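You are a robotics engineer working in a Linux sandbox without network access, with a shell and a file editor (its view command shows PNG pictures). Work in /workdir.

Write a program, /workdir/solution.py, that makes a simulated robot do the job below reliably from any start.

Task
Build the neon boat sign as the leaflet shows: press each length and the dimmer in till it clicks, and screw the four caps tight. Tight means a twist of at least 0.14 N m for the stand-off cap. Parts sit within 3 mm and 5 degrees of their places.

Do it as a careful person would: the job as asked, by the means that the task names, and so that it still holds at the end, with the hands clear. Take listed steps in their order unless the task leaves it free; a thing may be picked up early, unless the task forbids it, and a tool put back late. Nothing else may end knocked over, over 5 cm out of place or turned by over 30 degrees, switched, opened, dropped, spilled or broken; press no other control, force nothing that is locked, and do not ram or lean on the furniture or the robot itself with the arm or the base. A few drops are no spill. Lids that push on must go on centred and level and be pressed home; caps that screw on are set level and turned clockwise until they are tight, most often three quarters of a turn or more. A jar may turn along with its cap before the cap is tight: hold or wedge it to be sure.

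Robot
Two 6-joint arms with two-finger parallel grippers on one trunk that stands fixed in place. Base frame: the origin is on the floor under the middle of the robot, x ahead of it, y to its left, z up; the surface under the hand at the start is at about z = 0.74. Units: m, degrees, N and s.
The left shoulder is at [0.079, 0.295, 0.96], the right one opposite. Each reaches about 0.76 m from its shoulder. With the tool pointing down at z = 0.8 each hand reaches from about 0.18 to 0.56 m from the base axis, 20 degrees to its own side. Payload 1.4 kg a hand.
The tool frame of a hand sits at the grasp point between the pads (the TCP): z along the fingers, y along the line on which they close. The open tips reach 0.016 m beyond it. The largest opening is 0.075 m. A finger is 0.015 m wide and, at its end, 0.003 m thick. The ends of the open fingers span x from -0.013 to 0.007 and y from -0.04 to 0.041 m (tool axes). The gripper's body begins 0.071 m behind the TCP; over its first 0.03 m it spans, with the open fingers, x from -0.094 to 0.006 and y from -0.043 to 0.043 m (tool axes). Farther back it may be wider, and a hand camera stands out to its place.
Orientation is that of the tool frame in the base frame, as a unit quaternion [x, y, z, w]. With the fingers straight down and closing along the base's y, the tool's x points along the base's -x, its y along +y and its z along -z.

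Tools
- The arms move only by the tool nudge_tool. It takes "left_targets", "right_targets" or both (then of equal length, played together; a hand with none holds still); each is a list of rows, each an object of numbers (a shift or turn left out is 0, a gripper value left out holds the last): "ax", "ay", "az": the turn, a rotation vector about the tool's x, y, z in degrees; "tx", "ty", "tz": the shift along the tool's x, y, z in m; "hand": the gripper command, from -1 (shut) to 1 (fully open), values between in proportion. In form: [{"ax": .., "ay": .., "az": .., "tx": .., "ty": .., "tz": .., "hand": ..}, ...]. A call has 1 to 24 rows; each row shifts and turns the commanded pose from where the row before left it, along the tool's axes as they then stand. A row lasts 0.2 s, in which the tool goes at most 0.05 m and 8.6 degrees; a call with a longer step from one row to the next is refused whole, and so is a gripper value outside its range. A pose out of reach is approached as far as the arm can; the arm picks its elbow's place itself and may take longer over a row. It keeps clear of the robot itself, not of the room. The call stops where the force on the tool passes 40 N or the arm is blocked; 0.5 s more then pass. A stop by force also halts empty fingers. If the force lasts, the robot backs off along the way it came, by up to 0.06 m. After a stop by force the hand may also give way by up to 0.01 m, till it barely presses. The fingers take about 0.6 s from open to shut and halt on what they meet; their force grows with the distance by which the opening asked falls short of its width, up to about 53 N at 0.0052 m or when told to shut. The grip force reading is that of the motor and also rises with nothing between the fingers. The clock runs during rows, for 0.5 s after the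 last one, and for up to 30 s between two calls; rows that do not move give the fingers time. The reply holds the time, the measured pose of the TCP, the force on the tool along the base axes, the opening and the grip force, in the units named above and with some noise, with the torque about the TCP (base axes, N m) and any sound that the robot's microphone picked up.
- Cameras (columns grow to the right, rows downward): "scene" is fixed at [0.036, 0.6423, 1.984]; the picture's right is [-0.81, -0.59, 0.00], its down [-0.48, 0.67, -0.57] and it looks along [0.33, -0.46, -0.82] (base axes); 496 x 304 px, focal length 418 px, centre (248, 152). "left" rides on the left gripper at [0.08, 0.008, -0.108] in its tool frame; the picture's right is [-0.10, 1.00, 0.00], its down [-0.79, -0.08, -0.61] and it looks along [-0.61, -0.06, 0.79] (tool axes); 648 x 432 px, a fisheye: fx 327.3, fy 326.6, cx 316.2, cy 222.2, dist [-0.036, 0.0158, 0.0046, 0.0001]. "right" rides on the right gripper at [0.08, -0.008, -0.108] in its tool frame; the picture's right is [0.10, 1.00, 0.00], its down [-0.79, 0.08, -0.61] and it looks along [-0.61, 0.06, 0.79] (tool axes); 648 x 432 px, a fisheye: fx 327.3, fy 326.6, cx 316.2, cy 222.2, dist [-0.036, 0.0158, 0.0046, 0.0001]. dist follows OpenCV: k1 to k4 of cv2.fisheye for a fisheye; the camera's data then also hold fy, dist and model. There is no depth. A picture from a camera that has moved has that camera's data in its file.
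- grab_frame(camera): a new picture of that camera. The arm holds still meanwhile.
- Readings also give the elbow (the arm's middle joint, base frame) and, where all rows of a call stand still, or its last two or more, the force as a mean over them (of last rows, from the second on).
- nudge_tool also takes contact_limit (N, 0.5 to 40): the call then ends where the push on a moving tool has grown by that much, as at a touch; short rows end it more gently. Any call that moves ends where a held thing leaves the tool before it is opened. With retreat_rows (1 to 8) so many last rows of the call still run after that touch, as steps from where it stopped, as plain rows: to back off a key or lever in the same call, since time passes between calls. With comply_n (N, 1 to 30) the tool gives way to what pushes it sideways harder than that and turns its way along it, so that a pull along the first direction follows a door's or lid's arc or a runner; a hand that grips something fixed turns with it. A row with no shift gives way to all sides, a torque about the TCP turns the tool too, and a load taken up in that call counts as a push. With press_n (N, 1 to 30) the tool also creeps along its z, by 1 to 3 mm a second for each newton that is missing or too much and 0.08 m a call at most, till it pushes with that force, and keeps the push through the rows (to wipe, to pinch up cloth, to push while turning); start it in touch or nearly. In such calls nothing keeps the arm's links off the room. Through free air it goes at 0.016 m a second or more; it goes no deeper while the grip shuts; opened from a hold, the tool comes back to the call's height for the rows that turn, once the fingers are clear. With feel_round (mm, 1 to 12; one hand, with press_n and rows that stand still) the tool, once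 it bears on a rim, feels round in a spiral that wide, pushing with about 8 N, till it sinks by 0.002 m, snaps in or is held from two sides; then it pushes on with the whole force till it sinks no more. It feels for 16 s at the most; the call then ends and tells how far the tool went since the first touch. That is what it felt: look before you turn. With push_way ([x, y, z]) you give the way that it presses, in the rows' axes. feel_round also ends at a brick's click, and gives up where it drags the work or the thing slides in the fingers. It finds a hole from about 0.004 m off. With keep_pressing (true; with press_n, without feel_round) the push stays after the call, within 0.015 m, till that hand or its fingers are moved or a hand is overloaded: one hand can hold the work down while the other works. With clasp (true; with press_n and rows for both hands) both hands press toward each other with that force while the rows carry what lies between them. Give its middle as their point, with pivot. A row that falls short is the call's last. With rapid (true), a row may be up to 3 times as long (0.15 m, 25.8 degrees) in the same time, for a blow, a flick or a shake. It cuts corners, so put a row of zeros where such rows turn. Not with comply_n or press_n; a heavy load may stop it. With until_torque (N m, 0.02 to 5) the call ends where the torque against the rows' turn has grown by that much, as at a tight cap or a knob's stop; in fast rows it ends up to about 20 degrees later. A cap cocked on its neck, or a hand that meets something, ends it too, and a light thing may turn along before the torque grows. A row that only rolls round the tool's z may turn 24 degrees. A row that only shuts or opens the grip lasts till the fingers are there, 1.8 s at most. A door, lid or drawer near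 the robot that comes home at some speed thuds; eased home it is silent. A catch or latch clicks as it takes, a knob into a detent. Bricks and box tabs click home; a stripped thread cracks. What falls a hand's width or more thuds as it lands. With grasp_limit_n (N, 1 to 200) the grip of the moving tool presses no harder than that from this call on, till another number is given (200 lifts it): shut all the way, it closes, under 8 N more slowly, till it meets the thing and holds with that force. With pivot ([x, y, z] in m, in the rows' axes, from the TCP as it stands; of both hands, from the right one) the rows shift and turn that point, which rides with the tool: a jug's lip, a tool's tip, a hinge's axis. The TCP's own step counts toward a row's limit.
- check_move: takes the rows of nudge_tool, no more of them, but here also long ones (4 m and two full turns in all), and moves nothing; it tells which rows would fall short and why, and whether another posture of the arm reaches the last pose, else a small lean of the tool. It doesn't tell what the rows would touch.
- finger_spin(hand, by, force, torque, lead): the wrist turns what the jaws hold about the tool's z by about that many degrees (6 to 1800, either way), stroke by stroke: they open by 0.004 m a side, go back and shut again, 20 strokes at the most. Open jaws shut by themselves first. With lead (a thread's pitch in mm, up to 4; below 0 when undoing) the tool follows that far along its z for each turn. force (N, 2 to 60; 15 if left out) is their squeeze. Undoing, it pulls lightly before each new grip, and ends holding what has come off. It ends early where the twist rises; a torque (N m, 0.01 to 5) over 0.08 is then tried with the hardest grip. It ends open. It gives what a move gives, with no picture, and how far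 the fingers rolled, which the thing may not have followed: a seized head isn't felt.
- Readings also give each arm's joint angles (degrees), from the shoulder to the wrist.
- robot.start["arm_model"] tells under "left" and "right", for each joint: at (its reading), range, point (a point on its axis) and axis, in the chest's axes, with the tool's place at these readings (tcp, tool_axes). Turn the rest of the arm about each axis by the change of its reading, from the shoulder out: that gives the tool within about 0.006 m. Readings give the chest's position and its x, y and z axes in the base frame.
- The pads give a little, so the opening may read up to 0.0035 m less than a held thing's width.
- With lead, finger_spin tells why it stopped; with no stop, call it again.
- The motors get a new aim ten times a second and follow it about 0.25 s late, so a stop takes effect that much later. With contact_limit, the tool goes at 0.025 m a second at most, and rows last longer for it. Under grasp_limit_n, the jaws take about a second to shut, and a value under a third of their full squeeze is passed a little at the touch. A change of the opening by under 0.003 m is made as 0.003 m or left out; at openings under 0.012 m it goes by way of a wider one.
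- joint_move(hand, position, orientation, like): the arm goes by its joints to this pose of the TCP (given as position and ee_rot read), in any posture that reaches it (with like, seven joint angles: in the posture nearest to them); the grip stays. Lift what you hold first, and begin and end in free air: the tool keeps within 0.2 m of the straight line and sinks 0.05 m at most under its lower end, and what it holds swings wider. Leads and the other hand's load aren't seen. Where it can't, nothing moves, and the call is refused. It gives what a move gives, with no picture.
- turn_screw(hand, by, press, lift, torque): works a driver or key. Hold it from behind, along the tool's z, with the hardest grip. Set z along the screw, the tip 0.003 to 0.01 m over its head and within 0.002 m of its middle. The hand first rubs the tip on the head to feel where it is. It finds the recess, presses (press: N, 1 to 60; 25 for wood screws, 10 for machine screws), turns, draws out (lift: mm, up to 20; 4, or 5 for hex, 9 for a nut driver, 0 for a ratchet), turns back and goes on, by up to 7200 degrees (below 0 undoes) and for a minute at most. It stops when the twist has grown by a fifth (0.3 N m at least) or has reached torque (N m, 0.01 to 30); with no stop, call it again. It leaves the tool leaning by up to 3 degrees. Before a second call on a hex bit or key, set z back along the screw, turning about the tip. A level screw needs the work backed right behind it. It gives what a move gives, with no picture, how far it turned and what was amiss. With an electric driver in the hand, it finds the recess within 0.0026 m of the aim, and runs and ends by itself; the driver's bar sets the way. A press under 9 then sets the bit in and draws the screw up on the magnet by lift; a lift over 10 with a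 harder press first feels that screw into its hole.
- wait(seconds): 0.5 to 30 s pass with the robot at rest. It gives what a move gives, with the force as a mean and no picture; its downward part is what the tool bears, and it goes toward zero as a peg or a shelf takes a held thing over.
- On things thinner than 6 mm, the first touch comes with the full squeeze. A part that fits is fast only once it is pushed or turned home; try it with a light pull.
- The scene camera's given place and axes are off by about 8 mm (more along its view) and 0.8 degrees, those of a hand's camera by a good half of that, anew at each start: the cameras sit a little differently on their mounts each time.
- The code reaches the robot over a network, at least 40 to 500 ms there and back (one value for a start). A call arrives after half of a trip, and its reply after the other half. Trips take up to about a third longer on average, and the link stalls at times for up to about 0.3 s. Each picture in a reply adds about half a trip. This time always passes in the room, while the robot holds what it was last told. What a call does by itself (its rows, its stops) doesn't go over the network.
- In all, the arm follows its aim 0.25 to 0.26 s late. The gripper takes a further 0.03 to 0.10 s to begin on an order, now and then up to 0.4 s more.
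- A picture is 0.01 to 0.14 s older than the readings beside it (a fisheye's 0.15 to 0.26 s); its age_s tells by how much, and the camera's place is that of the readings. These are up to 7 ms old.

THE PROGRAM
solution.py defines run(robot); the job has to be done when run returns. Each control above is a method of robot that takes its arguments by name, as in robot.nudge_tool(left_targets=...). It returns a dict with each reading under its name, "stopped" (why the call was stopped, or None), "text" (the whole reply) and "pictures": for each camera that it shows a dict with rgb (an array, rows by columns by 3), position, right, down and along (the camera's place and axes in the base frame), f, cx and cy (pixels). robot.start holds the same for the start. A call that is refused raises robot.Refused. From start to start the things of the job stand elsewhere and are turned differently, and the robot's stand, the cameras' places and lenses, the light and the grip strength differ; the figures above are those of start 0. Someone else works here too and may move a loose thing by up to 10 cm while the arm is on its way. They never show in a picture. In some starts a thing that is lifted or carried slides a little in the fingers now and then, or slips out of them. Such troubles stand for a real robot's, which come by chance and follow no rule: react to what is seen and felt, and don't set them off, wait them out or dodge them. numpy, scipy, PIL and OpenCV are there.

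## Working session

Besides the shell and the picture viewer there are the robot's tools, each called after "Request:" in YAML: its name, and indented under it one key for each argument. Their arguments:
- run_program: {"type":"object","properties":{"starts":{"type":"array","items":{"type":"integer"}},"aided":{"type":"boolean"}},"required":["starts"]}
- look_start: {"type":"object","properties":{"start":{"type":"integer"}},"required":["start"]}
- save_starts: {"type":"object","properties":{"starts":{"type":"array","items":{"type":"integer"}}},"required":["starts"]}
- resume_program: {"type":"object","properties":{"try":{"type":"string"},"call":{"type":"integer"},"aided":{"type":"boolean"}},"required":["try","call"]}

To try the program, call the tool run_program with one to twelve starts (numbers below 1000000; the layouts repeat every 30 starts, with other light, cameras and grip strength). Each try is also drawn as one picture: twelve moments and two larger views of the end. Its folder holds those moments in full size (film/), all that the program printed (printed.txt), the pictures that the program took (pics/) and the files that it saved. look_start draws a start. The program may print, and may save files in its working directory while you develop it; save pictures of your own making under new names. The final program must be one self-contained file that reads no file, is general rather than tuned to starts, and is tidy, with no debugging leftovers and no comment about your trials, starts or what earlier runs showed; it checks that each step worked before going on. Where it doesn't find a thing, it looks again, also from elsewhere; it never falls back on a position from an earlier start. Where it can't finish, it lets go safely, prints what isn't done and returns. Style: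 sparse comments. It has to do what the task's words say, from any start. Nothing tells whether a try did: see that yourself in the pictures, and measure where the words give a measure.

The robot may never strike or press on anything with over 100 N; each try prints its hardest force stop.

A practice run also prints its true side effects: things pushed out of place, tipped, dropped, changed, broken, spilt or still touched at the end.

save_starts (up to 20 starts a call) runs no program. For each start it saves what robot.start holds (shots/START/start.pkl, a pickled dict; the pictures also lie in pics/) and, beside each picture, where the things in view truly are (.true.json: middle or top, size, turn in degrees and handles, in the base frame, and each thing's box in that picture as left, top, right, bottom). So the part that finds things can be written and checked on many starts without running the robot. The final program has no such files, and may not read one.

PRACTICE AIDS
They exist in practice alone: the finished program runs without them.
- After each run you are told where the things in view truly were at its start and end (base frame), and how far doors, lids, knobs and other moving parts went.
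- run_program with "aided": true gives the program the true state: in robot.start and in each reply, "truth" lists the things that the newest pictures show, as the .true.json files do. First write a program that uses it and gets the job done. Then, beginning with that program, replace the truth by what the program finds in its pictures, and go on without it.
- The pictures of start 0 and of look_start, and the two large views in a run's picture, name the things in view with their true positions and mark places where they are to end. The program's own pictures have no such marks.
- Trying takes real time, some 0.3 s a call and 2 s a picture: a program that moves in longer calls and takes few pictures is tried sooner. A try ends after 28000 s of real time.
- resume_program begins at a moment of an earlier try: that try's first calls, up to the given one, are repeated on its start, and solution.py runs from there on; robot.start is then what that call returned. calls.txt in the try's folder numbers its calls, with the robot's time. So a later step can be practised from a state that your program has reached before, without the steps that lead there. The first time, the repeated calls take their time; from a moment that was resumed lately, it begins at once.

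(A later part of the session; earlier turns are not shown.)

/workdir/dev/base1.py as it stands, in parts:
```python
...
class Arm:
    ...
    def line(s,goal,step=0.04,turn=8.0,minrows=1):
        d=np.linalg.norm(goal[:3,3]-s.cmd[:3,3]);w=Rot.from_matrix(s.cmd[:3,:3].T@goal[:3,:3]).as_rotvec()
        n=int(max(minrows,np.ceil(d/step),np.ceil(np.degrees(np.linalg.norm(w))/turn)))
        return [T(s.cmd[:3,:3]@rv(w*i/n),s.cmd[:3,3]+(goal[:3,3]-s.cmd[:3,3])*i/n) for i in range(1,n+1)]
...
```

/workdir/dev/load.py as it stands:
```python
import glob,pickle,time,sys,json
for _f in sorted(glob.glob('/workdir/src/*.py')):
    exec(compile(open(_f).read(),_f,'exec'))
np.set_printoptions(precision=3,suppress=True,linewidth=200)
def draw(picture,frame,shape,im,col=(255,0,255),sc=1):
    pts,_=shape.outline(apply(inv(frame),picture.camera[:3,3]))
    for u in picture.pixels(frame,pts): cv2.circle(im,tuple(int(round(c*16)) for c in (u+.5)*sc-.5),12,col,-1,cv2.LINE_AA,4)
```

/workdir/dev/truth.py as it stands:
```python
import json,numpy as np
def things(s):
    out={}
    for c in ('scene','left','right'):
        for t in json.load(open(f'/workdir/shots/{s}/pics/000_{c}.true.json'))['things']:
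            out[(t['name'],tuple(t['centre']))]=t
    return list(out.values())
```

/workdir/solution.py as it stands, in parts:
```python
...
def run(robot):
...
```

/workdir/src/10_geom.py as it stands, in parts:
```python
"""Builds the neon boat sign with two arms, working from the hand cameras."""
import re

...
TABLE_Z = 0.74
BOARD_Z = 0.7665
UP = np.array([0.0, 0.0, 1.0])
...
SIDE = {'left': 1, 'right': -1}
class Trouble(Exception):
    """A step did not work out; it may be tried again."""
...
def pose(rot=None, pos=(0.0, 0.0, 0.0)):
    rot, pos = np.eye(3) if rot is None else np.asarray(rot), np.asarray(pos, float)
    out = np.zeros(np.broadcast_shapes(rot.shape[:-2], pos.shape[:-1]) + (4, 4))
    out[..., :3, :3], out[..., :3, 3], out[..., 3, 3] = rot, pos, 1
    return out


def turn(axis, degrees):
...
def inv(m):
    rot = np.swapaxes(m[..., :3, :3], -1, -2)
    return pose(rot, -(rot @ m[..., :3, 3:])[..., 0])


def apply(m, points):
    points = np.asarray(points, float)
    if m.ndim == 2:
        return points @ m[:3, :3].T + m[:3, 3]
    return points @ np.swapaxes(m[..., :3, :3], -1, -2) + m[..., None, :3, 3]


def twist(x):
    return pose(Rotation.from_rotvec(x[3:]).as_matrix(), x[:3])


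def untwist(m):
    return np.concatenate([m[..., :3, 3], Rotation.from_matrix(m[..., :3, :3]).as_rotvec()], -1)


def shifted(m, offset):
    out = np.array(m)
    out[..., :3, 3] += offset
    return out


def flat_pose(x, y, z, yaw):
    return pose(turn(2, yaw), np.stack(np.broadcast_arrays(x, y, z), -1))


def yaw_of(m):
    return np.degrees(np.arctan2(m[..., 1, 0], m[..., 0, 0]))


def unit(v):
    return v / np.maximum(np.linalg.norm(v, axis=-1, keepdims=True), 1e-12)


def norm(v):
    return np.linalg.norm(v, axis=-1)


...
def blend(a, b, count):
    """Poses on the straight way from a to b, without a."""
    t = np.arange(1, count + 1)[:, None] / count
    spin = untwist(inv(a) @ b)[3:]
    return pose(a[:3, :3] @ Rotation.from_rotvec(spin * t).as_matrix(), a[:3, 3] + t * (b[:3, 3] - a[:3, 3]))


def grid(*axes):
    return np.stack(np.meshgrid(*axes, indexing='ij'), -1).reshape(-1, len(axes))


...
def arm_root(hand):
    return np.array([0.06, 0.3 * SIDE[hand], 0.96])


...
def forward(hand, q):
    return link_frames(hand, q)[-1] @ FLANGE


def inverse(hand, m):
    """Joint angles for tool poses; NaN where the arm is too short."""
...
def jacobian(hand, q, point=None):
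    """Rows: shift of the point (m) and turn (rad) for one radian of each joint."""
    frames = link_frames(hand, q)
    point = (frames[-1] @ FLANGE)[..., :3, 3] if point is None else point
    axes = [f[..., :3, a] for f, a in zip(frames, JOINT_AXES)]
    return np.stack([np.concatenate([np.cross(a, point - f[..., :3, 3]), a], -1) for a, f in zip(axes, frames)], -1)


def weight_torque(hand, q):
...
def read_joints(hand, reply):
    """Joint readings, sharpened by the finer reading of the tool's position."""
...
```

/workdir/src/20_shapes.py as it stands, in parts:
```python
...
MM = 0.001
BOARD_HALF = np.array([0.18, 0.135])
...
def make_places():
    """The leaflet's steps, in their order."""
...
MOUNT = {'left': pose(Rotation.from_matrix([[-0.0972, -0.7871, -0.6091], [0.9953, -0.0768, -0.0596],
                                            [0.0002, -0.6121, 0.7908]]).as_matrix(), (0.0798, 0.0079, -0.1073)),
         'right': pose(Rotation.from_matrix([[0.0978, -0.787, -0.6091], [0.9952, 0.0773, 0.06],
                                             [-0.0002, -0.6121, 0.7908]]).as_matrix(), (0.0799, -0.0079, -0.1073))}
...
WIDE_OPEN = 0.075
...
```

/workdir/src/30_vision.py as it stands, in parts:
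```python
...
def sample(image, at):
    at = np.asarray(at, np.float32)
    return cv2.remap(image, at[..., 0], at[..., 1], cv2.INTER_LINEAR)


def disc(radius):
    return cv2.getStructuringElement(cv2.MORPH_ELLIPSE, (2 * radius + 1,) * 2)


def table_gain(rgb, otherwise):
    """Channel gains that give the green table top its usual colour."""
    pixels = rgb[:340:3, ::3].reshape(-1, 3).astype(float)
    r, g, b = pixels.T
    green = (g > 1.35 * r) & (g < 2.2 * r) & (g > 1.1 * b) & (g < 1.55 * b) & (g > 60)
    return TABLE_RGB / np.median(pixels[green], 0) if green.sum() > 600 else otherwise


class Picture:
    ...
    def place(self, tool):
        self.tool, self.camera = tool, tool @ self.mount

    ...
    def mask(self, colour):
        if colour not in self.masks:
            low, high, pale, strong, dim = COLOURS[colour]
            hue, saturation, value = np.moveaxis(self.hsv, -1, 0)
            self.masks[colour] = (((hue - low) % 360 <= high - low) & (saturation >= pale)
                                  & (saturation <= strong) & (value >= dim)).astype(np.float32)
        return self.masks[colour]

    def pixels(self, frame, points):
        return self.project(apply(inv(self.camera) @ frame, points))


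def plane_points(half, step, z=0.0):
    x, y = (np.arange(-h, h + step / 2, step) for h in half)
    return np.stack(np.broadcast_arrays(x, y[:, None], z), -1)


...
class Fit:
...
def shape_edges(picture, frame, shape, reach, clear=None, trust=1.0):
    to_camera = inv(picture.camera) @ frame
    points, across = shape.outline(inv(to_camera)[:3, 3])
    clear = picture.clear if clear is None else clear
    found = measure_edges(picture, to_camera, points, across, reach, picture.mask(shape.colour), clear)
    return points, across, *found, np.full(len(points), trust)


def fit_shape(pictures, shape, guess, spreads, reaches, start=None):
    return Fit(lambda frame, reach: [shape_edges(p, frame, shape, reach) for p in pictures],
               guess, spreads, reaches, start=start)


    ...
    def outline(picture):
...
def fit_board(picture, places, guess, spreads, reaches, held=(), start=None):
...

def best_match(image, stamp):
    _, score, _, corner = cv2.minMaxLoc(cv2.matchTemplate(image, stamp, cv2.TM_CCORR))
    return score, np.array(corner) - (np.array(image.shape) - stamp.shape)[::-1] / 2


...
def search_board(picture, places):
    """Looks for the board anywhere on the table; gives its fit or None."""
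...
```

```bash
cd /workdir
cat >> src/30_vision.py <<'E'


# ---------------------------------------------------------------- seeing the parts

TABLE = flat_pose(0.5, 0, TABLE_Z, 0)
TABLE_HALF, CELL = (0.42, 0.84), 0.003
RESTING = (0.02, 0.02, 0.003, 0.3, 0.3, 20)


class Thing:
    def __init__(self, shape, fit):
        self.shape, self.pose, self.count = shape, fit.pose, fit.count


def footprint(shape, yaw):
    half = int(shape.radius / CELL) + 5
    stamp = np.zeros((2 * half + 1,) * 2, np.uint8)
    rings = np.rint((shape.rings @ turn(2, yaw).T)[..., :2] / CELL * 8 + half * 8).astype(np.int32)
    for pair in zip(rings, rings[1:]):
        cv2.fillConvexPoly(stamp, cv2.convexHull(np.concatenate(pair)), 1, shift=3)
    return stamp


@functools.cache
def stamps(shape):
    yaws = [0] if len(shape.line) == 1 else range(0, 360 // len(shape.turns), 10)
    prints = [footprint(shape, yaw) for yaw in yaws]
    return [(yaw, np.float32(p - 0.4 * (cv2.dilate(p, disc(4)) - cv2.dilate(p, disc(2))))) for yaw, p in zip(yaws, prints)]


def fit_resting(pictures, shape, guess, reaches=(8, 5, 3, 3)):
    """Fits a part on the table; a straight length may stand on its foot or lie on either side."""
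    guess, shape = flat_pose(*guess[:2, 3], TABLE_Z, yaw_of(guess)), shape.upright
    ways = [(shape, guess)]
    if shape.on_side:
        ways += [(shape.on_side, guess @ pose(turn(2, half))) for half in (0, 180)]
    fits = [(s, fit_shape(pictures, s, g, RESTING, reaches)) for s, g in ways]
    return min(fits, key=lambda f: f[1].misfit)


def top_view(picture, height):
    """Where the cells of the table top lie in the picture, and which of them it shows well."""
    points = apply(shifted(TABLE, height * UP), plane_points(TABLE_HALF, CELL))
    at = picture.pixels(np.eye(4), points)
    rays = picture.camera[:3, 3] - points
    distance = norm(rays)
    return at, sample(picture.clear, at) * (distance < 0.6) * (rays[..., 2] > 0.4 * distance)


def find_parts(picture, shapes, skip):
    """The parts that the picture shows whole, outside the cells to be skipped."""
    at, clear = top_view(picture, 0.008)
    table, things = sample(picture.mask('table'), at) * clear, []
    for colour in sorted({s.colour for s in shapes} - {'white'}):
        kinds = [s for s in shapes if s.colour == colour or (s.colour, colour) == ('white', 'grey')]
        member = sample(picture.mask(colour), at) * clear * ~skip
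        margin = int(max(s.radius for s in kinds) / CELL) + 7
        image = np.pad(member - table, margin).astype(np.float32)
        blobs = cv2.morphologyEx(np.uint8(member > 0.5), cv2.MORPH_OPEN, np.ones((2, 2), np.uint8))
        for x, y, w, h, area in cv2.connectedComponentsWithStats(blobs)[2][1:]:
            if not 20 < area < 1500 or table[max(y - 3, 0):y + h + 3, max(x - 3, 0):x + w + 3].sum() < 2 * (w + h):
                continue
            for _ in range(2):
                thing = match_blob(picture, kinds, image, margin, (x, y, w, h))
                if thing is None:
                    break
                things.append(thing)
    return things


def match_blob(picture, kinds, image, margin, box):
    """Explains a blob, or a part of it, by the kind that fits best, and strikes that out of the image."""
    x, y, w, h = box
    matches = []
    for shape in kinds:
        for yaw, stamp in stamps(shape):
            half = len(stamp) // 2
            x0, y0 = x + margin - half, y + margin - half
            score, shift = best_match(image[y0:y0 + h + 2 * half, x0:x0 + w + 2 * half], stamp)
            matches.append((score, score / (stamp > 0).sum(), shape, yaw, shift + (x + (w - 1) / 2, y + (h - 1) / 2)))
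    _, fill, shape, yaw, cell = max(matches, key=lambda m: m[0])
    if fill < 0.45:
        return None
    stamp = cv2.dilate(footprint(shape, yaw), disc(3))
    x0, y0 = np.rint(cell).astype(int) + margin - len(stamp) // 2
    image[y0:y0 + len(stamp), x0:x0 + len(stamp)][stamp > 0] = -0.3
    shape, fit = fit_resting([picture], shape, TABLE @ flat_pose(*(cell * CELL - TABLE_HALF), 0, yaw))
    whole = fit.visible > 0.85 * len(shape.outline(apply(inv(fit.pose), picture.camera[:3, 3]))[0])
    return Thing(shape, fit) if whole and fit.share > 0.7 and abs(fit.pose[2, 3] - TABLE_Z) < 0.009 else None
E
sed -i 's/^import re$/import functools/' src/10_geom.py
cat > src/40_arm.py <<'E'
# ---------------------------------------------------------------- the arms

# Joint offsets (degrees), then shift and turn of the arm's root and of its flange.
ERROR_MEAN = np.r_[np.zeros(8), -0.003, 0, -0.014, np.zeros(7)]
ERROR_SPREAD = np.r_[0.4, 0.6, 0.6, 2.5, 2, 0.7, np.array([9, 4, 3]) * MM, np.radians([0.2, 0.5, 0.5]),
                     np.array([8, 5, 7]) * MM, np.radians([0.7, 0.9, 4.5])]
SAG = np.array([0, 0.045, 0.022, 0.254, 0.607, 0])  # degrees per N m
BACKLASH = np.array([0.177, 0.097, 0.035, 0.057, 0.108, 0.066])
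STIFFNESS = np.radians([80, 80, 80, 10, 10, 10])  # N m per degree
JITTER = np.array([0.08, 0.18, 0.18, 0.16, 0.1, 0.1])  # how exactly a joint stops, degrees
LOW, HIGH = np.array([-100, -70, -68, -84, -78, -113]), np.array([100, 108, 74, 84, 78, 113])
SUBSETS = grid(*[(0, 1)] * 6)


def sag(hand, q):
    torque = weight_torque(hand, q)
    return SAG * torque + np.array([0, 0, 0, 0.16, 0, 0]) * np.tanh(torque / 0.1)


def true_tool(hand, errors, sagged):
    root = pose(None, arm_root(hand))
    return root @ twist(errors[6:12]) @ inv(root) @ forward(hand, sagged + errors[:6]) @ twist(errors[12:])


class Arm:
    """One arm: knows its true pose from its calibration, and steers its joints through their friction."""

    def __init__(self, robot, hand):
        self.robot, self.hand = robot, hand
        self.errors, self.mount, self.gain = ERROR_MEAN.copy(), MOUNT[hand], np.ones(3)
        self.aim, self.friction, self.sound = read_joints(hand, robot.start), np.ones(6), ''
        self.read(robot.start)

    def band(self, q):
        """How far a joint's reading trails its aim."""
        load = abs(weight_torque(self.hand, q))
        return self.friction * (np.array([0.33, 0.06, 1.2, 1.22, 1.02, 0.88]) + load * (0, 0.156, 0, 0, 0, 0))

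    def read(self, reply):
        reading = read_joints(self.hand, reply)
        self.q = reading - BACKLASH * np.clip(1.3 * (self.aim - reading) / self.band(reading), -1, 1)
        self.width, self.force = reply[self.hand + '_width'], np.array(reply[self.hand + '_ft_force'])
        self.reply = reply

    def tool_at(self, q):
        return true_tool(self.hand, self.errors, q + sag(self.hand, q))

    @property
    def tool(self):
        return self.tool_at(self.q)

    def joints(self, tools):
        """Joint angles for true tool poses; NaN for those out of reach."""
        root = pose(None, arm_root(self.hand))
        nominal = root @ inv(twist(self.errors[6:12])) @ inv(root) @ tools @ inv(twist(self.errors[12:]))
        sagged = inverse(self.hand, nominal) - self.errors[:6]
        q = sagged - sag(self.hand, sagged - sag(self.hand, sagged))
        q[~np.all((q > LOW) & (q < HIGH), -1)] = np.nan
        return q

    def send(self, aims, opening=None, **options):
        """Plays joint aims as rows. A call that is cut short raises Trouble."""
        rows, last = [], self.aim
        for aim in aims:
            for count in range(1, 200):
                poses = forward(self.hand, np.linspace(last, aim, count + 1))
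                steps = untwist(inv(poses[:-1]) @ poses[1:])
                if norm(steps[:, :3]).max() < 0.048 and norm(steps[:, 3:]).max() < np.radians(8.4):
                    break
            rows += [dict(zip(('tx', 'ty', 'tz', 'ax', 'ay', 'az'), map(float, (*s[:3], *np.degrees(s[3:]))))) for s in steps]
            last = aim
        if opening is not None:
            rows[0]['hand'] = float(np.clip(2 * opening / WIDE_OPEN - 1, -1, 1))
        self.aim = last
        for first in range(0, len(rows), 24):
            reply = self.robot.nudge_tool(**{self.hand + '_targets': rows[first:first + 24]}, **options)
            self.sound += reply['text']
            if reply['stopped']:
                self.aim = read_joints(self.hand, reply)
                self.read(reply)
                raise Trouble('the move was stopped: %s' % reply['stopped'])
        self.read(reply)

    def jump(self, q):
        """Moves by an absolute command, which also makes the aim known again."""
        tool, side = forward(self.hand, q), SIDE[self.hand]
        like = [-side * q[0], q[1], 0, q[2] + 90, q[3], side * q[4] + 90, -side * q[5]]
        reply = self.robot.joint_move(hand=self.hand, position=tool[:3, 3].tolist(), like=[float(a) for a in like],
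                                      orientation=Rotation.from_matrix(tool[:3, :3]).as_quat().tolist())
        self.aim = q
        self.read(reply)

    def lead(self, q, way):
        return way * (self.band(q) + BACKLASH)

    def glide(self, path, opening=None, exact=False, **options):
        """Follows joint poses, each joint led by its friction. An exact move takes up the slack first."""
        if np.isnan(path).any():
            raise Trouble('a pose is out of reach')
        aims, last, lead = [], self.q, self.aim - self.q
        for q in path:
            new = np.where(abs(q - last) > 0.06, self.lead(q, np.sign(q - last)), lead)
            if exact and abs(new - lead).max() > 0.6:
                aims.append(last + new)
            aims.append(q + new)
            last, lead, step = q, new, q - last
        self.send(aims + aims[-1:], opening, **options)
        ratio = (np.sign(step) * (self.aim - self.q) - BACKLASH) / self.band(self.q)
        self.friction *= np.where((abs(step) > 2) & (abs(ratio - 1) < 0.5), 0.85 + 0.15 * ratio, 1)

    def slide(self, tool, opening=None, **options):
        """Moves the tool on a straight line."""
        count = int(norm(tool[:3, 3] - self.tool[:3, 3]) / 0.015) + 1
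        self.glide(self.joints(blend(self.tool, tool, count)), opening, exact=True, **options)

    def miss(self, tool):
        error = self.tool
        return np.r_[tool[:3, 3] - error[:3, 3], Rotation.from_matrix(tool[:3, :3] @ error[:3, :3].T).as_rotvec()]

    def correction(self, tool, scales):
        """A small joint move toward the pose, leaving still those joints whose jitter would do more harm than good."""
        jac = np.radians(jacobian(self.hand, self.q)) / scales[:, None]
        miss, parts = self.miss(tool) / scales, jac * SUBSETS[:, None]
        steps = np.linalg.solve(np.swapaxes(parts, 1, 2) @ parts + np.eye(6) * 0.05, (miss @ parts)[..., None])[..., 0]
        costs = norm(steps @ jac.T - miss) ** 2 + SUBSETS @ (norm(jac.T) * JITTER) ** 2
        return steps[costs.argmin()] * SUBSETS[costs.argmin()]

    def aim_for(self, step):
        lead, full = self.aim - self.q, self.lead(self.q, np.sign(step))
        return np.where(step == 0, self.aim, self.q + step + np.where(lead * full > 0.75 * full ** 2, lead, full))

    def settle(self, tool, across=0.0005, height=0.001, degrees=0.6, tries=5):
        """Creeps up on a nearby pose; tells whether it came within the limits."""
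        scales = np.r_[across, across, height, np.radians([1.5 * degrees, 1.5 * degrees, degrees])]
        for _ in range(tries):
            if abs(self.miss(tool) / scales).max() < 1:
                return True
            self.send([self.aim_for(self.correction(tool, scales))] * 2)
        return abs(self.miss(tool) / scales).max() < 2

    def grip(self, opening, **options):
        self.send([self.aim], opening, **options)

    def look(self):
        shot = self.robot.grab_frame(camera=self.hand)['pictures'][self.hand]
        self.gain = table_gain(shot['rgb'], self.gain)
        picture = Picture(shot, self.gain, self.mount, self.width)
        picture.q, picture.hand = self.q, self.hand
        picture.place(self.tool)
        return picture


class Calibration:
    """Finds the arms' errors and the board's place from pictures of the board."""

    def __init__(self, arms):
        self.arms, self.views, self.board = arms, [], None

    def add(self, picture, fit):
        if self.board is None:
            self.board = flat_pose(*fit.pose[:2, 3], BOARD_Z, yaw_of(fit.pose))
        floor = np.diag(np.r_[[0.0003] * 3, np.radians([0.07] * 3)] ** 2)
        weight = np.linalg.cholesky(np.linalg.inv(np.linalg.inv(fit.information + np.eye(6) * 10) + floor)).T
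        self.views.append([picture.hand, picture.q + sag(picture.hand, picture.q), inv(fit.pose) @ picture.camera, weight])
        self.solve(3 if len(self.views) < 20 else 1)

    def move_board(self, board):
        for view in self.views:
            view[2] = inv(board) @ self.board @ view[2]
        self.board = board

    def solve(self, rounds):
        groups = {hand: [np.array(c) for c in zip(*(v[1:] for v in self.views if v[0] == hand))] for hand in self.arms}

        def misses(hand, errors, board):
            q, cameras, weights = groups[hand]
            seen = cameras @ inv(self.arms[hand].mount)
            modelled = inv(flat_pose(*board[:2], BOARD_Z, board[2])) @ true_tool(hand, errors, q)
            spin = Rotation.from_matrix(modelled[:, :3, :3] @ np.swapaxes(seen[:, :3, :3], 1, 2)).as_rotvec()
            return (weights @ np.c_[modelled[:, :3, 3] - seen[:, :3, 3], spin][..., None])[..., 0]

        spread = np.r_[ERROR_SPREAD, ERROR_SPREAD, 0.1, 0.1, 20]
        for _ in range(rounds):
            x = np.concatenate([arm.errors for arm in self.arms.values()] + [self.board[:2, 3], [yaw_of(self.board)]])
            normal, gradient = np.eye(39), (x - np.r_[ERROR_MEAN, ERROR_MEAN, x[36:]]) / spread
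            for number, hand in enumerate(self.arms):
                if not groups[hand]:
                    continue
                own = np.r_[18 * number:18 * number + 18, 36:39]
                values = np.array([misses(hand, v[:18], v[18:]) for v in x[own] + np.r_[[np.zeros(21)], np.diag(spread[own]) * 1e-4]])
                trust = np.repeat(1 / (1 + norm(values[0]) ** 2 / 100), 6)
                jac = (values[1:] - values[0]).reshape(21, -1) / 1e-4
                normal[np.ix_(own, own)] += (jac * trust) @ jac.T
                gradient[own] += (jac * trust) @ values[0].ravel()
            x -= np.linalg.solve(normal, gradient) * spread
            for number, arm in enumerate(self.arms.values()):
                arm.errors = x[18 * number:18 * number + 18]
            self.board = flat_pose(*x[36:38], BOARD_Z, x[38])
E
cat > tmp/t.py <<'E'
exec(open('dev/load.py').read());exec(open('dev/truth.py').read())
places=make_places();shapes=list({p.shape:0 for p in places})
names={'deck line':'deck'}
tot=bad=wrong=0
for s in range(0,40,1):
    st=pickle.load(open(f'shots/{s}/start.pkl','rb'));th=things(s);b=[t for t in th if 'board' in t['name']][0];o=[]
    for h in ('left','right'):
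        p=Picture(st['pictures'][h],table_gain(st['pictures'][h]['rgb'],np.ones(3)),MOUNT[h],.075);p.place(forward(h,read_joints(h,st)))
        f=search_board(p,places)
        if f is None: continue
        B=flat_pose(*b['centre'][:2],BOARD_Z,b['yaw']);p.place(B@inv(f.pose)@p.tool)
        skip=(abs(apply(inv(B)@TABLE,plane_points(TABLE_HALF,CELL)))[...,:2]<BOARD_HALF+.005).all(-1)
        t=time.time();T=find_parts(p,shapes,skip);t=time.time()-t
        r=[]
        for x in T:
            c=x.pose[:2,3];m=min(th,key=lambda t:norm(c-t['centre'][:2]));d=norm(c-m['centre'][:2]);tot+=1
            if x.shape.name=='cap' and (d>.025 or 'cap' in m['name']): r.append('cap(%.2f,%.2f)'%tuple(c));continue
            if x.shape.name not in m['name'] or d>.015: r.append('BAD %s at %s (%s %.3f)'%(x.shape.name,c,m['name'],d));bad+=1
            elif (m['tilt']>45)!=(x.shape is not x.shape.upright): r.append('tilt? '+x.shape.name);wrong+=1
        o.append('%d %.1fs %s'%(len(T),t,' '.join(r)))
    print(s,' | '.join(o))
print(tot,bad,wrong)
E
python3 tmp/t.py
```

```text
0 5 3.5s  | 3 1.8s cap(0.50,-0.43)
1 6 2.8s BAD mast at [0.55  0.341] (neon deck line 0.014) BAD short gleam at [0.284 0.258] (short neon gleam 0.003) | 4 1.7s 
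2 4 2.2s  | 5 2.2s cap(0.56,-0.38)
3 7 2.2s BAD short gleam at [0.421 0.252] (short neon gleam 0.002) | 5 1.6s 
4 6 2.6s tilt? pennant BAD long gleam at [0.507 0.425] (long neon gleam 0.005) BAD short gleam at [0.32  0.465] (short neon gleam 0.005) | 5 2.3s cap(0.48,-0.43)
5 7 3.2s BAD pennant at [0.262 0.204] (neon hull 0.070) BAD short gleam at [0.45  0.493] (short neon gleam 0.001) | 6 2.7s cap(0.36,-0.54) cap(0.36,-0.28)
6 6 2.5s BAD long gleam at [0.412 0.465] (long neon gleam 0.001) | 6 2.9s tilt? deck line tilt? horizon
7 6 2.8s tilt? deck line BAD long gleam at [0.651 0.175] (long neon gleam 0.003) BAD short gleam at [0.369 0.413] (short neon gleam 0.004) | 6 3.2s BAD mast at [ 0.327 -0.041] (neon deck line 0.016) tilt? horizon
8 6 4.0s BAD short gleam at [0.306 0.138] (short neon gleam 0.001) BAD long gleam at [0.472 0.302] (long neon gleam 0.003) | 4 3.0s cap(0.42,-0.43)
9 4 2.2s BAD long gleam at [0.403 0.371] (long neon gleam 0.001) BAD short gleam at [0.303 0.425] (short neon gleam 0.001) | 4 2.4s cap(0.37,-0.49)
10 6 2.9s BAD short gleam at [0.387 0.255] (short neon gleam 0.002) | 6 2.8s cap(0.34,-0.48)
11 6 1.8s BAD long gleam at [0.337 0.095] (long neon gleam 0.001) | 5 2.4s cap(0.39,-0.45) BAD long gleam at [0.338 0.093] (long neon gleam 0.002)
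12 7 4.2s BAD long gleam at [0.292 0.548] (long neon gleam 0.002) | 6 3.0s cap(0.45,-0.44) cap(0.30,-0.29) BAD mast at [0.286 0.054] (neon deck line 0.028)
13 7 4.5s BAD short gleam at [0.318 0.102] (short neon gleam 0.001) | 1 1.7s 
14 6 4.3s BAD short gleam at [0.348 0.211] (short neon gleam 0.003) | 5 2.6s 
15 4 2.4s BAD mast at [0.382 0.165] (neon deck line 0.018) BAD short gleam at [0.411 0.377] (short neon gleam 0.004) | 3 2.7s cap(0.38,-0.48)
16 5 2.5s BAD short gleam at [0.336 0.263] (short neon gleam 0.001) | 3 1.5s cap(0.36,-0.44) cap(0.47,-0.40)
17 5 2.3s BAD long gleam at [0.462 0.44 ] (long neon gleam 0.003) | 2 1.5s 
18 6 2.2s tilt? mast BAD short gleam at [0.366 0.372] (short neon gleam 0.003) | 3 2.2s 
19 5 2.4s BAD short gleam at [0.338 0.349] (short neon gleam 0.002) | 4 1.9s cap(0.43,-0.63)
20 7 2.9s BAD long gleam at [0.407 0.185] (long neon gleam 0.002) BAD short gleam at [0.315 0.301] (short neon gleam 0.002) | 6 3.2s cap(0.56,-0.43) cap(0.49,-0.42)
21 6 3.7s BAD short gleam at [0.314 0.336] (short neon gleam 0.001) BAD long gleam at [0.449 0.49 ] (long neon gleam 0.001) | 2 2.6s 
22 5 3.0s BAD short gleam at [0.404 0.328] (short neon gleam 0.004) | 4 2.7s cap(0.34,-0.59) cap(0.57,-0.45)
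23 6 3.9s BAD long gleam at [0.452 0.418] (long neon gleam 0.002) | 4 2.5s 
24 8 3.7s BAD long gleam at [0.574 0.172] (long neon gleam 0.001) BAD short gleam at [0.291 0.326] (short neon gleam 0.002) | 5 3.6s 
25 7 3.4s tilt? pennant BAD short gleam at [0.473 0.234] (short neon gleam 0.000) BAD long gleam at [0.385 0.441] (long neon gleam 0.001) | 5 2.8s cap(0.37,-0.52)
26 7 3.5s BAD short gleam at [0.419 0.362] (short neon gleam 0.002) | 6 2.4s 
27 8 3.6s cap(0.25,-0.21) BAD pennant at [0.25  0.115] (neon hull 0.068) BAD short gleam at [0.43  0.329] (short neon gleam 0.003) | 6 2.0s cap(0.49,-0.35)
28 8 3.1s tilt? deck line BAD short gleam at [0.353 0.214] (short neon gleam 0.001) BAD long gleam at [0.247 0.529] (long neon gleam 0.006) | 6 2.9s cap(0.45,-0.48) cap(0.30,-0.33)
29 8 3.2s BAD short gleam at [0.468 0.391] (short neon gleam 0.002) BAD long gleam at [0.337 0.534] (long neon gleam 0.004) | 4 2.0s cap(0.50,-0.45) cap(0.36,-0.39) tilt? horizon
30 0 1.3s 
31 8 3.8s BAD mast at [0.55  0.341] (neon deck line 0.014) BAD short gleam at [0.284 0.259] (short neon gleam 0.003) | 4 2.3s cap(0.24,-0.74)
32 5 3.0s  | 4 2.5s cap(0.49,-0.41)
33 5 1.6s 
34 8 3.5s BAD long gleam at [0.507 0.424] (long neon gleam 0.004) BAD short gleam at [0.321 0.463] (short neon gleam 0.004) | 3 1.8s 
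35 8 2.9s BAD long gleam at [0.232 0.45 ] (long neon gleam 0.004) BAD short gleam at [0.449 0.491] (short neon gleam 0.002) | 6 2.8s cap(0.36,-0.54) cap(0.36,-0.28)
36 6 2.2s BAD long gleam at [0.412 0.465] (long neon gleam 0.001) | 5 2.3s 
37 4 2.2s tilt? deck line tilt? mast | 5 2.2s BAD mast at [ 0.321 -0.074] (neon deck line 0.018) tilt? horizon
38 7 2.5s BAD pennant at [0.258 0.165] (short neon gleam 0.054) BAD short gleam at [0.306 0.138] (short neon gleam 0.001) BAD long gleam at [0.471 0.301] (long neon gleam 0.002) | 4 2.3s cap(0.42,-0.43)
39 4 1.5s BAD long gleam at [0.403 0.371] (long neon gleam 0.001) BAD short gleam at [0.301 0.426] (short neon gleam 0.002) | 5 2.6s cap(0.37,-0.49)
409 58 12
```

```bash
cd /workdir && cat > tmp/t2.py <<'E'
exec(open('dev/load.py').read());exec(open('dev/truth.py').read())
import cProfile,pstats
places=make_places();shapes=list({p.shape:0 for p in places})
st=pickle.load(open(f'shots/12/start.pkl','rb'));h='left'
def go():
    p=Picture(st['pictures'][h],table_gain(st['pictures'][h]['rgb'],np.ones(3)),MOUNT[h],.075);p.place(forward(h,read_joints(h,st)))
    f=search_board(p,places);B=flat_pose(*f.pose[:2,3],BOARD_Z,yaw_of(f.pose));p.place(B@inv(f.pose)@p.tool)
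    skip=(abs(apply(inv(B)@TABLE,plane_points(TABLE_HALF,CELL)))[...,:2]<BOARD_HALF+.005).all(-1)
    find_parts(p,shapes,skip)
go()
cProfile.run('go()','tmp/prof');pstats.Stats('tmp/prof').sort_stats('cumtime').print_stats(24);print(cv2.getNumThreads())
E
python3 tmp/t2.py | cut -c1-150 | tail -32
```

```text
   Ordered by: cumulative time
   List reduced from 264 to 24 due to restriction <24>

   ncalls  tottime  percall  cumtime  percall filename:lineno(function)
        1    0.000    0.000    5.233    5.233 {built-in method builtins.exec}
        1    0.000    0.000    5.233    5.233 <string>:1(<module>)
        1    0.002    0.002    5.233    5.233 /workdir/tmp/t2.py:5(go)
     1440    0.054    0.000    4.603    0.003 /workdir/src/30_vision.py:230(best_match)
     1440    4.499    0.003    4.499    0.003 {matchTemplate}
        1    0.007    0.007    3.461    3.461 /workdir/src/30_vision.py:322(find_parts)
       19    0.038    0.002    3.335    0.176 /workdir/src/30_vision.py:343(match_blob)
        1    0.015    0.015    1.748    1.748 /workdir/src/30_vision.py:253(search_board)
        2    0.014    0.007    1.268    0.634 /workdir/src/30_vision.py:235(align_board)
       20    0.017    0.001    0.244    0.012 /workdir/src/30_vision.py:117(__init__)
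       10    0.000    0.000    0.146    0.015 /workdir/src/30_vision.py:303(fit_resting)
       18    0.000    0.000    0.145    0.008 /workdir/src/30_vision.py:146(fit_shape)
     2586    0.125    0.000    0.125    0.000 {method 'reduce' of 'numpy.ufunc' objects}
        2    0.000    0.000    0.107    0.053 /workdir/src/30_vision.py:206(fit_board)
       36    0.004    0.000    0.088    0.002 /workdir/src/30_vision.py:213(measure)
       72    0.000    0.000    0.085    0.001 /workdir/src/30_vision.py:147(<lambda>)
       72    0.001    0.000    0.085    0.001 /workdir/src/30_vision.py:138(shape_edges)
      107    0.040    0.000    0.080    0.001 /workdir/src/30_vision.py:51(project)
       96    0.074    0.001    0.076    0.001 /workdir/src/30_vision.py:57(mask)
       84    0.006    0.000    0.067    0.001 /workdir/src/30_vision.py:90(measure_edges)
       12    0.005    0.000    0.065    0.005 /workdir/src/30_vision.py:100(measure_lines)
       96    0.015    0.000    0.064    0.001 /workdir/src/30_vision.py:76(profiles)
       38    0.000    0.000    0.054    0.001 {method 'max' of 'numpy.ndarray' objects}


2
```

```bash
cd /workdir && python3 - <<'E'
s=open('src/30_vision.py').read()
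a=s.index('def best_match');b=s.index('# ---------------------------------------------------------------- seeing the parts')
s=s[:a]+'''def best_match(image, anchors, patterns, weights):
    """Lays each pattern of weighted points (in cells) at each anchor; gives the best score and anchor of each."""
    flat = np.array([1, image.shape[1]])
    anchors, patterns = np.rint(anchors).astype(int), np.rint(patterns).astype(int)
    scores = np.array([image.take((anchors @ flat)[:, None] + p, mode='clip') @ np.float32(weights) for p in patterns @ flat])
    return scores.max(1), anchors[scores.argmax(1)]


def spun(points, yaws):
    return apply(pose(turn(2, np.asarray(yaws, float))), points)[..., :2]


def align_board(picture, places, guess):
    """Slides, turns and scales the pattern of lines and parts till it lies on the picture."""
    step, half = 0.002, np.array([0.28, 0.24])
    at = picture.pixels(guess, plane_points(half, step))
    light = cv2.morphologyEx(sample(picture.hsv[..., 2], at), cv2.MORPH_TOPHAT, disc(5))
    image = cv2.GaussianBlur(np.minimum(light, 30) * sample(picture.clear, at), (0, 0), 1.3)
    points = np.concatenate([apply(p.seat, p.shape.line[::2]) for p in places])
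    scales, yaws = grid(np.arange(0.88, 1.13, 0.04), np.arange(-6, 7, 2)).T
    scores, cells = best_match(image, half / step + grid(*[np.arange(-24, 25, 2)] * 2),
                               spun(points, yaws) * scales[:, None, None] / step, np.ones(len(points)))
    best, eye = scores.argmax(), apply(inv(guess), picture.camera[:3, 3])
    return guess @ pose(turn(2, yaws[best]), eye + (np.r_[cells[best] * step - half, 0] - eye) / scales[best])


def find_board_near(picture, places, guesses):
    fits = [fit_board(picture, places, align_board(picture, places, g), (0.03,) * 3 + (5,) * 3, (10, 8, 6, 4, 3, 3))
            for g in guesses]
    best = max(fits, key=lambda f: f.count)
    return best if best.count > 90 and best.share > 0.6 else None


def search_board(picture, places):
    """Looks for the board anywhere on the table; gives its fit or None."""
    step, half, middle = 0.012, np.array([0.48, 0.66]), flat_pose(0.45, 0, BOARD_Z, 0)
    at = picture.pixels(middle, plane_points(half, step))
    dark = ((picture.hsv[..., 2] < 85) & (picture.mask('table') + picture.mask('floor') == 0)).astype(np.float32)
    image = sample(cv2.blur((dark - picture.mask('table')) * picture.clear, (7, 7)), at)
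    points, yaws = plane_points((0.21, 0.165), 0.03).reshape(-1, 3), np.arange(0, 180, 5)
    outside = (abs(points[:, :2]) - BOARD_HALF).max(1)
    scores, cells = best_match(image, grid(np.arange(20, 61), np.arange(20, 91)), spun(points, yaws) / step,
                               -np.sign(outside.round(3)))
    crosswise = abs((yaws - yaws[scores.argmax()]) % 180 - 90) < 45
    for best in (scores.argmax(), np.where(crosswise, scores, -np.inf).argmax()):
        fit = find_board_near(picture, places, [middle @ flat_pose(*cells[best] * step - half, 0, yaws[best] + about)
                                                for about in (0, 180)])
        if fit:
            return fit
    return None


'''+s[b:]
a=s.index('def footprint');b=s.index('def fit_resting')
s=s[:a]+'''@functools.cache
def pattern(shape):
    """Points on a part (weight 1) and around it (negative), from the middle of its line, for a number of yaws."""
    points = plane_points((shape.radius + 0.012,) * 2, 0.002).reshape(-1, 3)
    away = norm(points[:, None] - shape.line).min(1) - shape.width / 2
    if shape.width > 0.025:
        away = np.maximum(away, abs(points[:, 0]) - shape.line[-1, 0])
    inside, around = points[away < -0.001][::5], points[abs(away - 0.009) < 0.002][::5]
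    anchor = shape.line[len(shape.line) // 2]
    yaws = np.arange(0, 1 if len(shape.line) == 1 else 360 // len(shape.turns), 7.5)
    return (yaws, spun(anchor[None], yaws)[:, 0], spun(np.r_[inside, around] - anchor, yaws) / CELL,
            np.r_[np.ones(len(inside)), np.full(len(around), -0.5)])


'''+s[b:]
a=s.index('def find_parts')
s=s[:a]+'''def find_parts(picture, shapes, skip):
    """The parts that the picture shows whole, outside the cells to be skipped."""
    at, clear = top_view(picture, 0.008)
    table, things = sample(picture.mask('table'), at) * clear, []
    for colour in sorted({s.colour for s in shapes} - {'white'}):
        kinds = [s for s in shapes if s.colour == colour or (s.colour, colour) == ('white', 'grey')]
        member = sample(picture.mask(colour), at) * clear * ~skip
        image = np.float32(member - table)
        blobs = cv2.morphologyEx(np.uint8(member > 0.5), cv2.MORPH_OPEN, np.ones((2, 2), np.uint8))
        count, labels, boxes, _ = cv2.connectedComponentsWithStats(blobs)
        for label in range(1, count):
            x, y, w, h, area = boxes[label]
            if area > 1500 or table[max(y - 3, 0):y + h + 3, max(x - 3, 0):x + w + 3].sum() < 2 * (w + h):
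                continue
            blob = cv2.dilate(np.uint8(labels[y:y + h, x:x + w] == label), disc(1))
            cells = np.argwhere(blob)[:, ::-1] + (x, y)
            while (image[cells[:, 1], cells[:, 0]] > 0.5).sum() > 20 and (thing := match_blob(picture, kinds, image, cells)):
                things.append(thing)
                line = apply(inv(TABLE) @ thing.pose, thing.shape.line)[:, :2]
                cells = cells[norm(cells[:, None] * CELL - TABLE_HALF - line).min(1) > thing.shape.width / 2 + 0.012]
    return things


def match_blob(picture, kinds, image, cells):
    """Explains a blob, or a piece of it, by the kind of part that fits best."""
    matches = []
    for shape in kinds:
        yaws, anchors, points, weights = pattern(shape)
        scores, at = best_match(image, cells[::1 + len(cells) // 150], points, weights)
        best = scores.argmax()
        if scores[best] > 0.55 * abs(weights).sum():
            matches.append((scores[best], shape, TABLE @ flat_pose(*at[best] * CELL - TABLE_HALF - anchors[best], 0, yaws[best])))
    for _, shape, guess in sorted(matches, key=lambda m: -m[0])[:2]:
        shape, fit = fit_resting([picture], shape, guess)
        if is_whole(picture, shape, fit.pose) and abs(fit.pose[2, 3] - TABLE_Z) < 0.009:
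            return Thing(shape, fit)
    return None


def is_whole(picture, shape, frame):
    """Whether the part's outline shows all round, at both its ends too."""
    points, _, offset, _, found, _, _ = shape_edges(picture, frame, shape, 3)
    good = found & (abs(offset) < 1.5)
    ends = [abs((points - shape.line[i]) @ unit(shape.line[i] - shape.line[j])) + norm(points - shape.line[i]) / 30 < 0.0012
            for i, j in ((0, 1), (-1, -2))] if len(shape.line) > 1 else []
    return good.mean() > 0.7 and all(good[end].sum() >= 0.55 * end.sum() for end in ends)
'''
open('src/30_vision.py','w').write(s)
E
sed -i "s/if x.shape.name not in m\['name'\] or/if x.shape.name not in m['name'].replace('neon ','') or/" tmp/t.py; python3 tmp/t.py
```

```text
0 5 0.6s  | 2 0.4s cap(0.50,-0.43)
1 6 0.3s  | 5 0.3s cap(0.24,-0.75) cap(0.26,0.01)
2 4 0.3s  | 5 0.2s cap(0.49,-0.41) cap(0.56,-0.38)
3 7 0.3s tilt? short gleam | 5 0.2s 
4 7 0.3s tilt? pennant | 5 0.3s cap(0.38,-0.71) cap(0.48,-0.43)
5 6 0.3s  | 8 0.2s cap(0.22,-0.70) cap(0.36,-0.54) cap(0.36,-0.28)
6 4 0.3s  | 6 0.3s cap(0.40,-0.21) tilt? deck line tilt? horizon
7 6 0.3s tilt? deck line | 5 0.3s tilt? horizon
8 6 0.4s tilt? short gleam | 3 0.2s cap(0.42,-0.43)
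9 3 0.2s  | 5 0.3s cap(0.37,-0.49)
10 6 0.3s  | 8 0.4s cap(0.34,-0.48) cap(0.30,-0.30)
11 6 0.2s  | 5 0.5s cap(0.39,-0.45)
12 5 0.4s  | 5 0.3s cap(0.54,-0.49) cap(0.45,-0.44) cap(0.30,-0.29)
13 5 0.4s  | 1 0.3s 
14 6 0.4s  | 5 0.3s 
15 4 0.4s  | 6 0.3s cap(0.34,-0.53) cap(0.38,-0.48) cap(0.49,-0.48)
16 5 0.3s tilt? deck line | 3 0.2s cap(0.36,-0.44) cap(0.47,-0.40)
17 5 0.4s tilt? long gleam | 5 0.3s cap(0.36,-0.71) cap(0.38,-0.44)
18 6 0.3s tilt? mast | 4 0.3s cap(0.24,-0.51)
19 6 0.5s  | 3 0.4s cap(0.43,-0.63)
20 9 0.5s cap(0.61,0.18) tilt? long gleam | 7 0.4s cap(0.27,-0.76) cap(0.56,-0.43) cap(0.49,-0.42)
21 5 0.3s  | 4 0.3s cap(0.29,-0.32)
22 7 0.3s cap(0.59,0.15) BAD short gleam at [0.641 0.155] (long neon gleam 0.016) tilt? short gleam | 6 0.3s cap(0.36,-0.80) cap(0.34,-0.59) cap(0.57,-0.45)
23 7 0.5s  | 5 0.2s cap(0.36,-0.41)
24 7 0.3s  | 7 0.3s cap(0.49,-0.63) cap(0.27,-0.36)
25 8 0.3s tilt? pennant | 6 0.3s cap(0.37,-0.52) cap(0.27,-0.27)
26 7 0.4s  | 6 0.4s 
27 6 0.5s cap(0.25,-0.21) | 7 0.3s cap(0.53,-0.44) cap(0.49,-0.35) cap(0.25,-0.20)
28 6 0.3s tilt? deck line | 6 0.3s cap(0.45,-0.48) cap(0.30,-0.33)
29 9 0.3s 
30 2 0.3s cap(0.50,-0.43)
31 6 0.4s  | 5 0.3s cap(0.24,-0.74) cap(0.26,0.01)
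32 7 0.5s  | 4 0.4s cap(0.49,-0.41)
33 5 0.2s 
34 7 0.3s  | 4 0.4s cap(0.48,-0.43)
35 8 0.4s tilt? long gleam tilt? short gleam | 7 0.2s cap(0.36,-0.54) cap(0.36,-0.28)
36 5 0.4s  | 8 0.4s cap(0.35,-0.66) cap(0.40,-0.21) tilt? deck line
37 5 0.5s tilt? deck line tilt? mast | 6 0.3s tilt? horizon
38 4 0.5s tilt? short gleam | 4 0.4s cap(0.42,-0.43)
39 4 0.4s  | 6 0.4s cap(0.37,-0.49)
424 1 21
```

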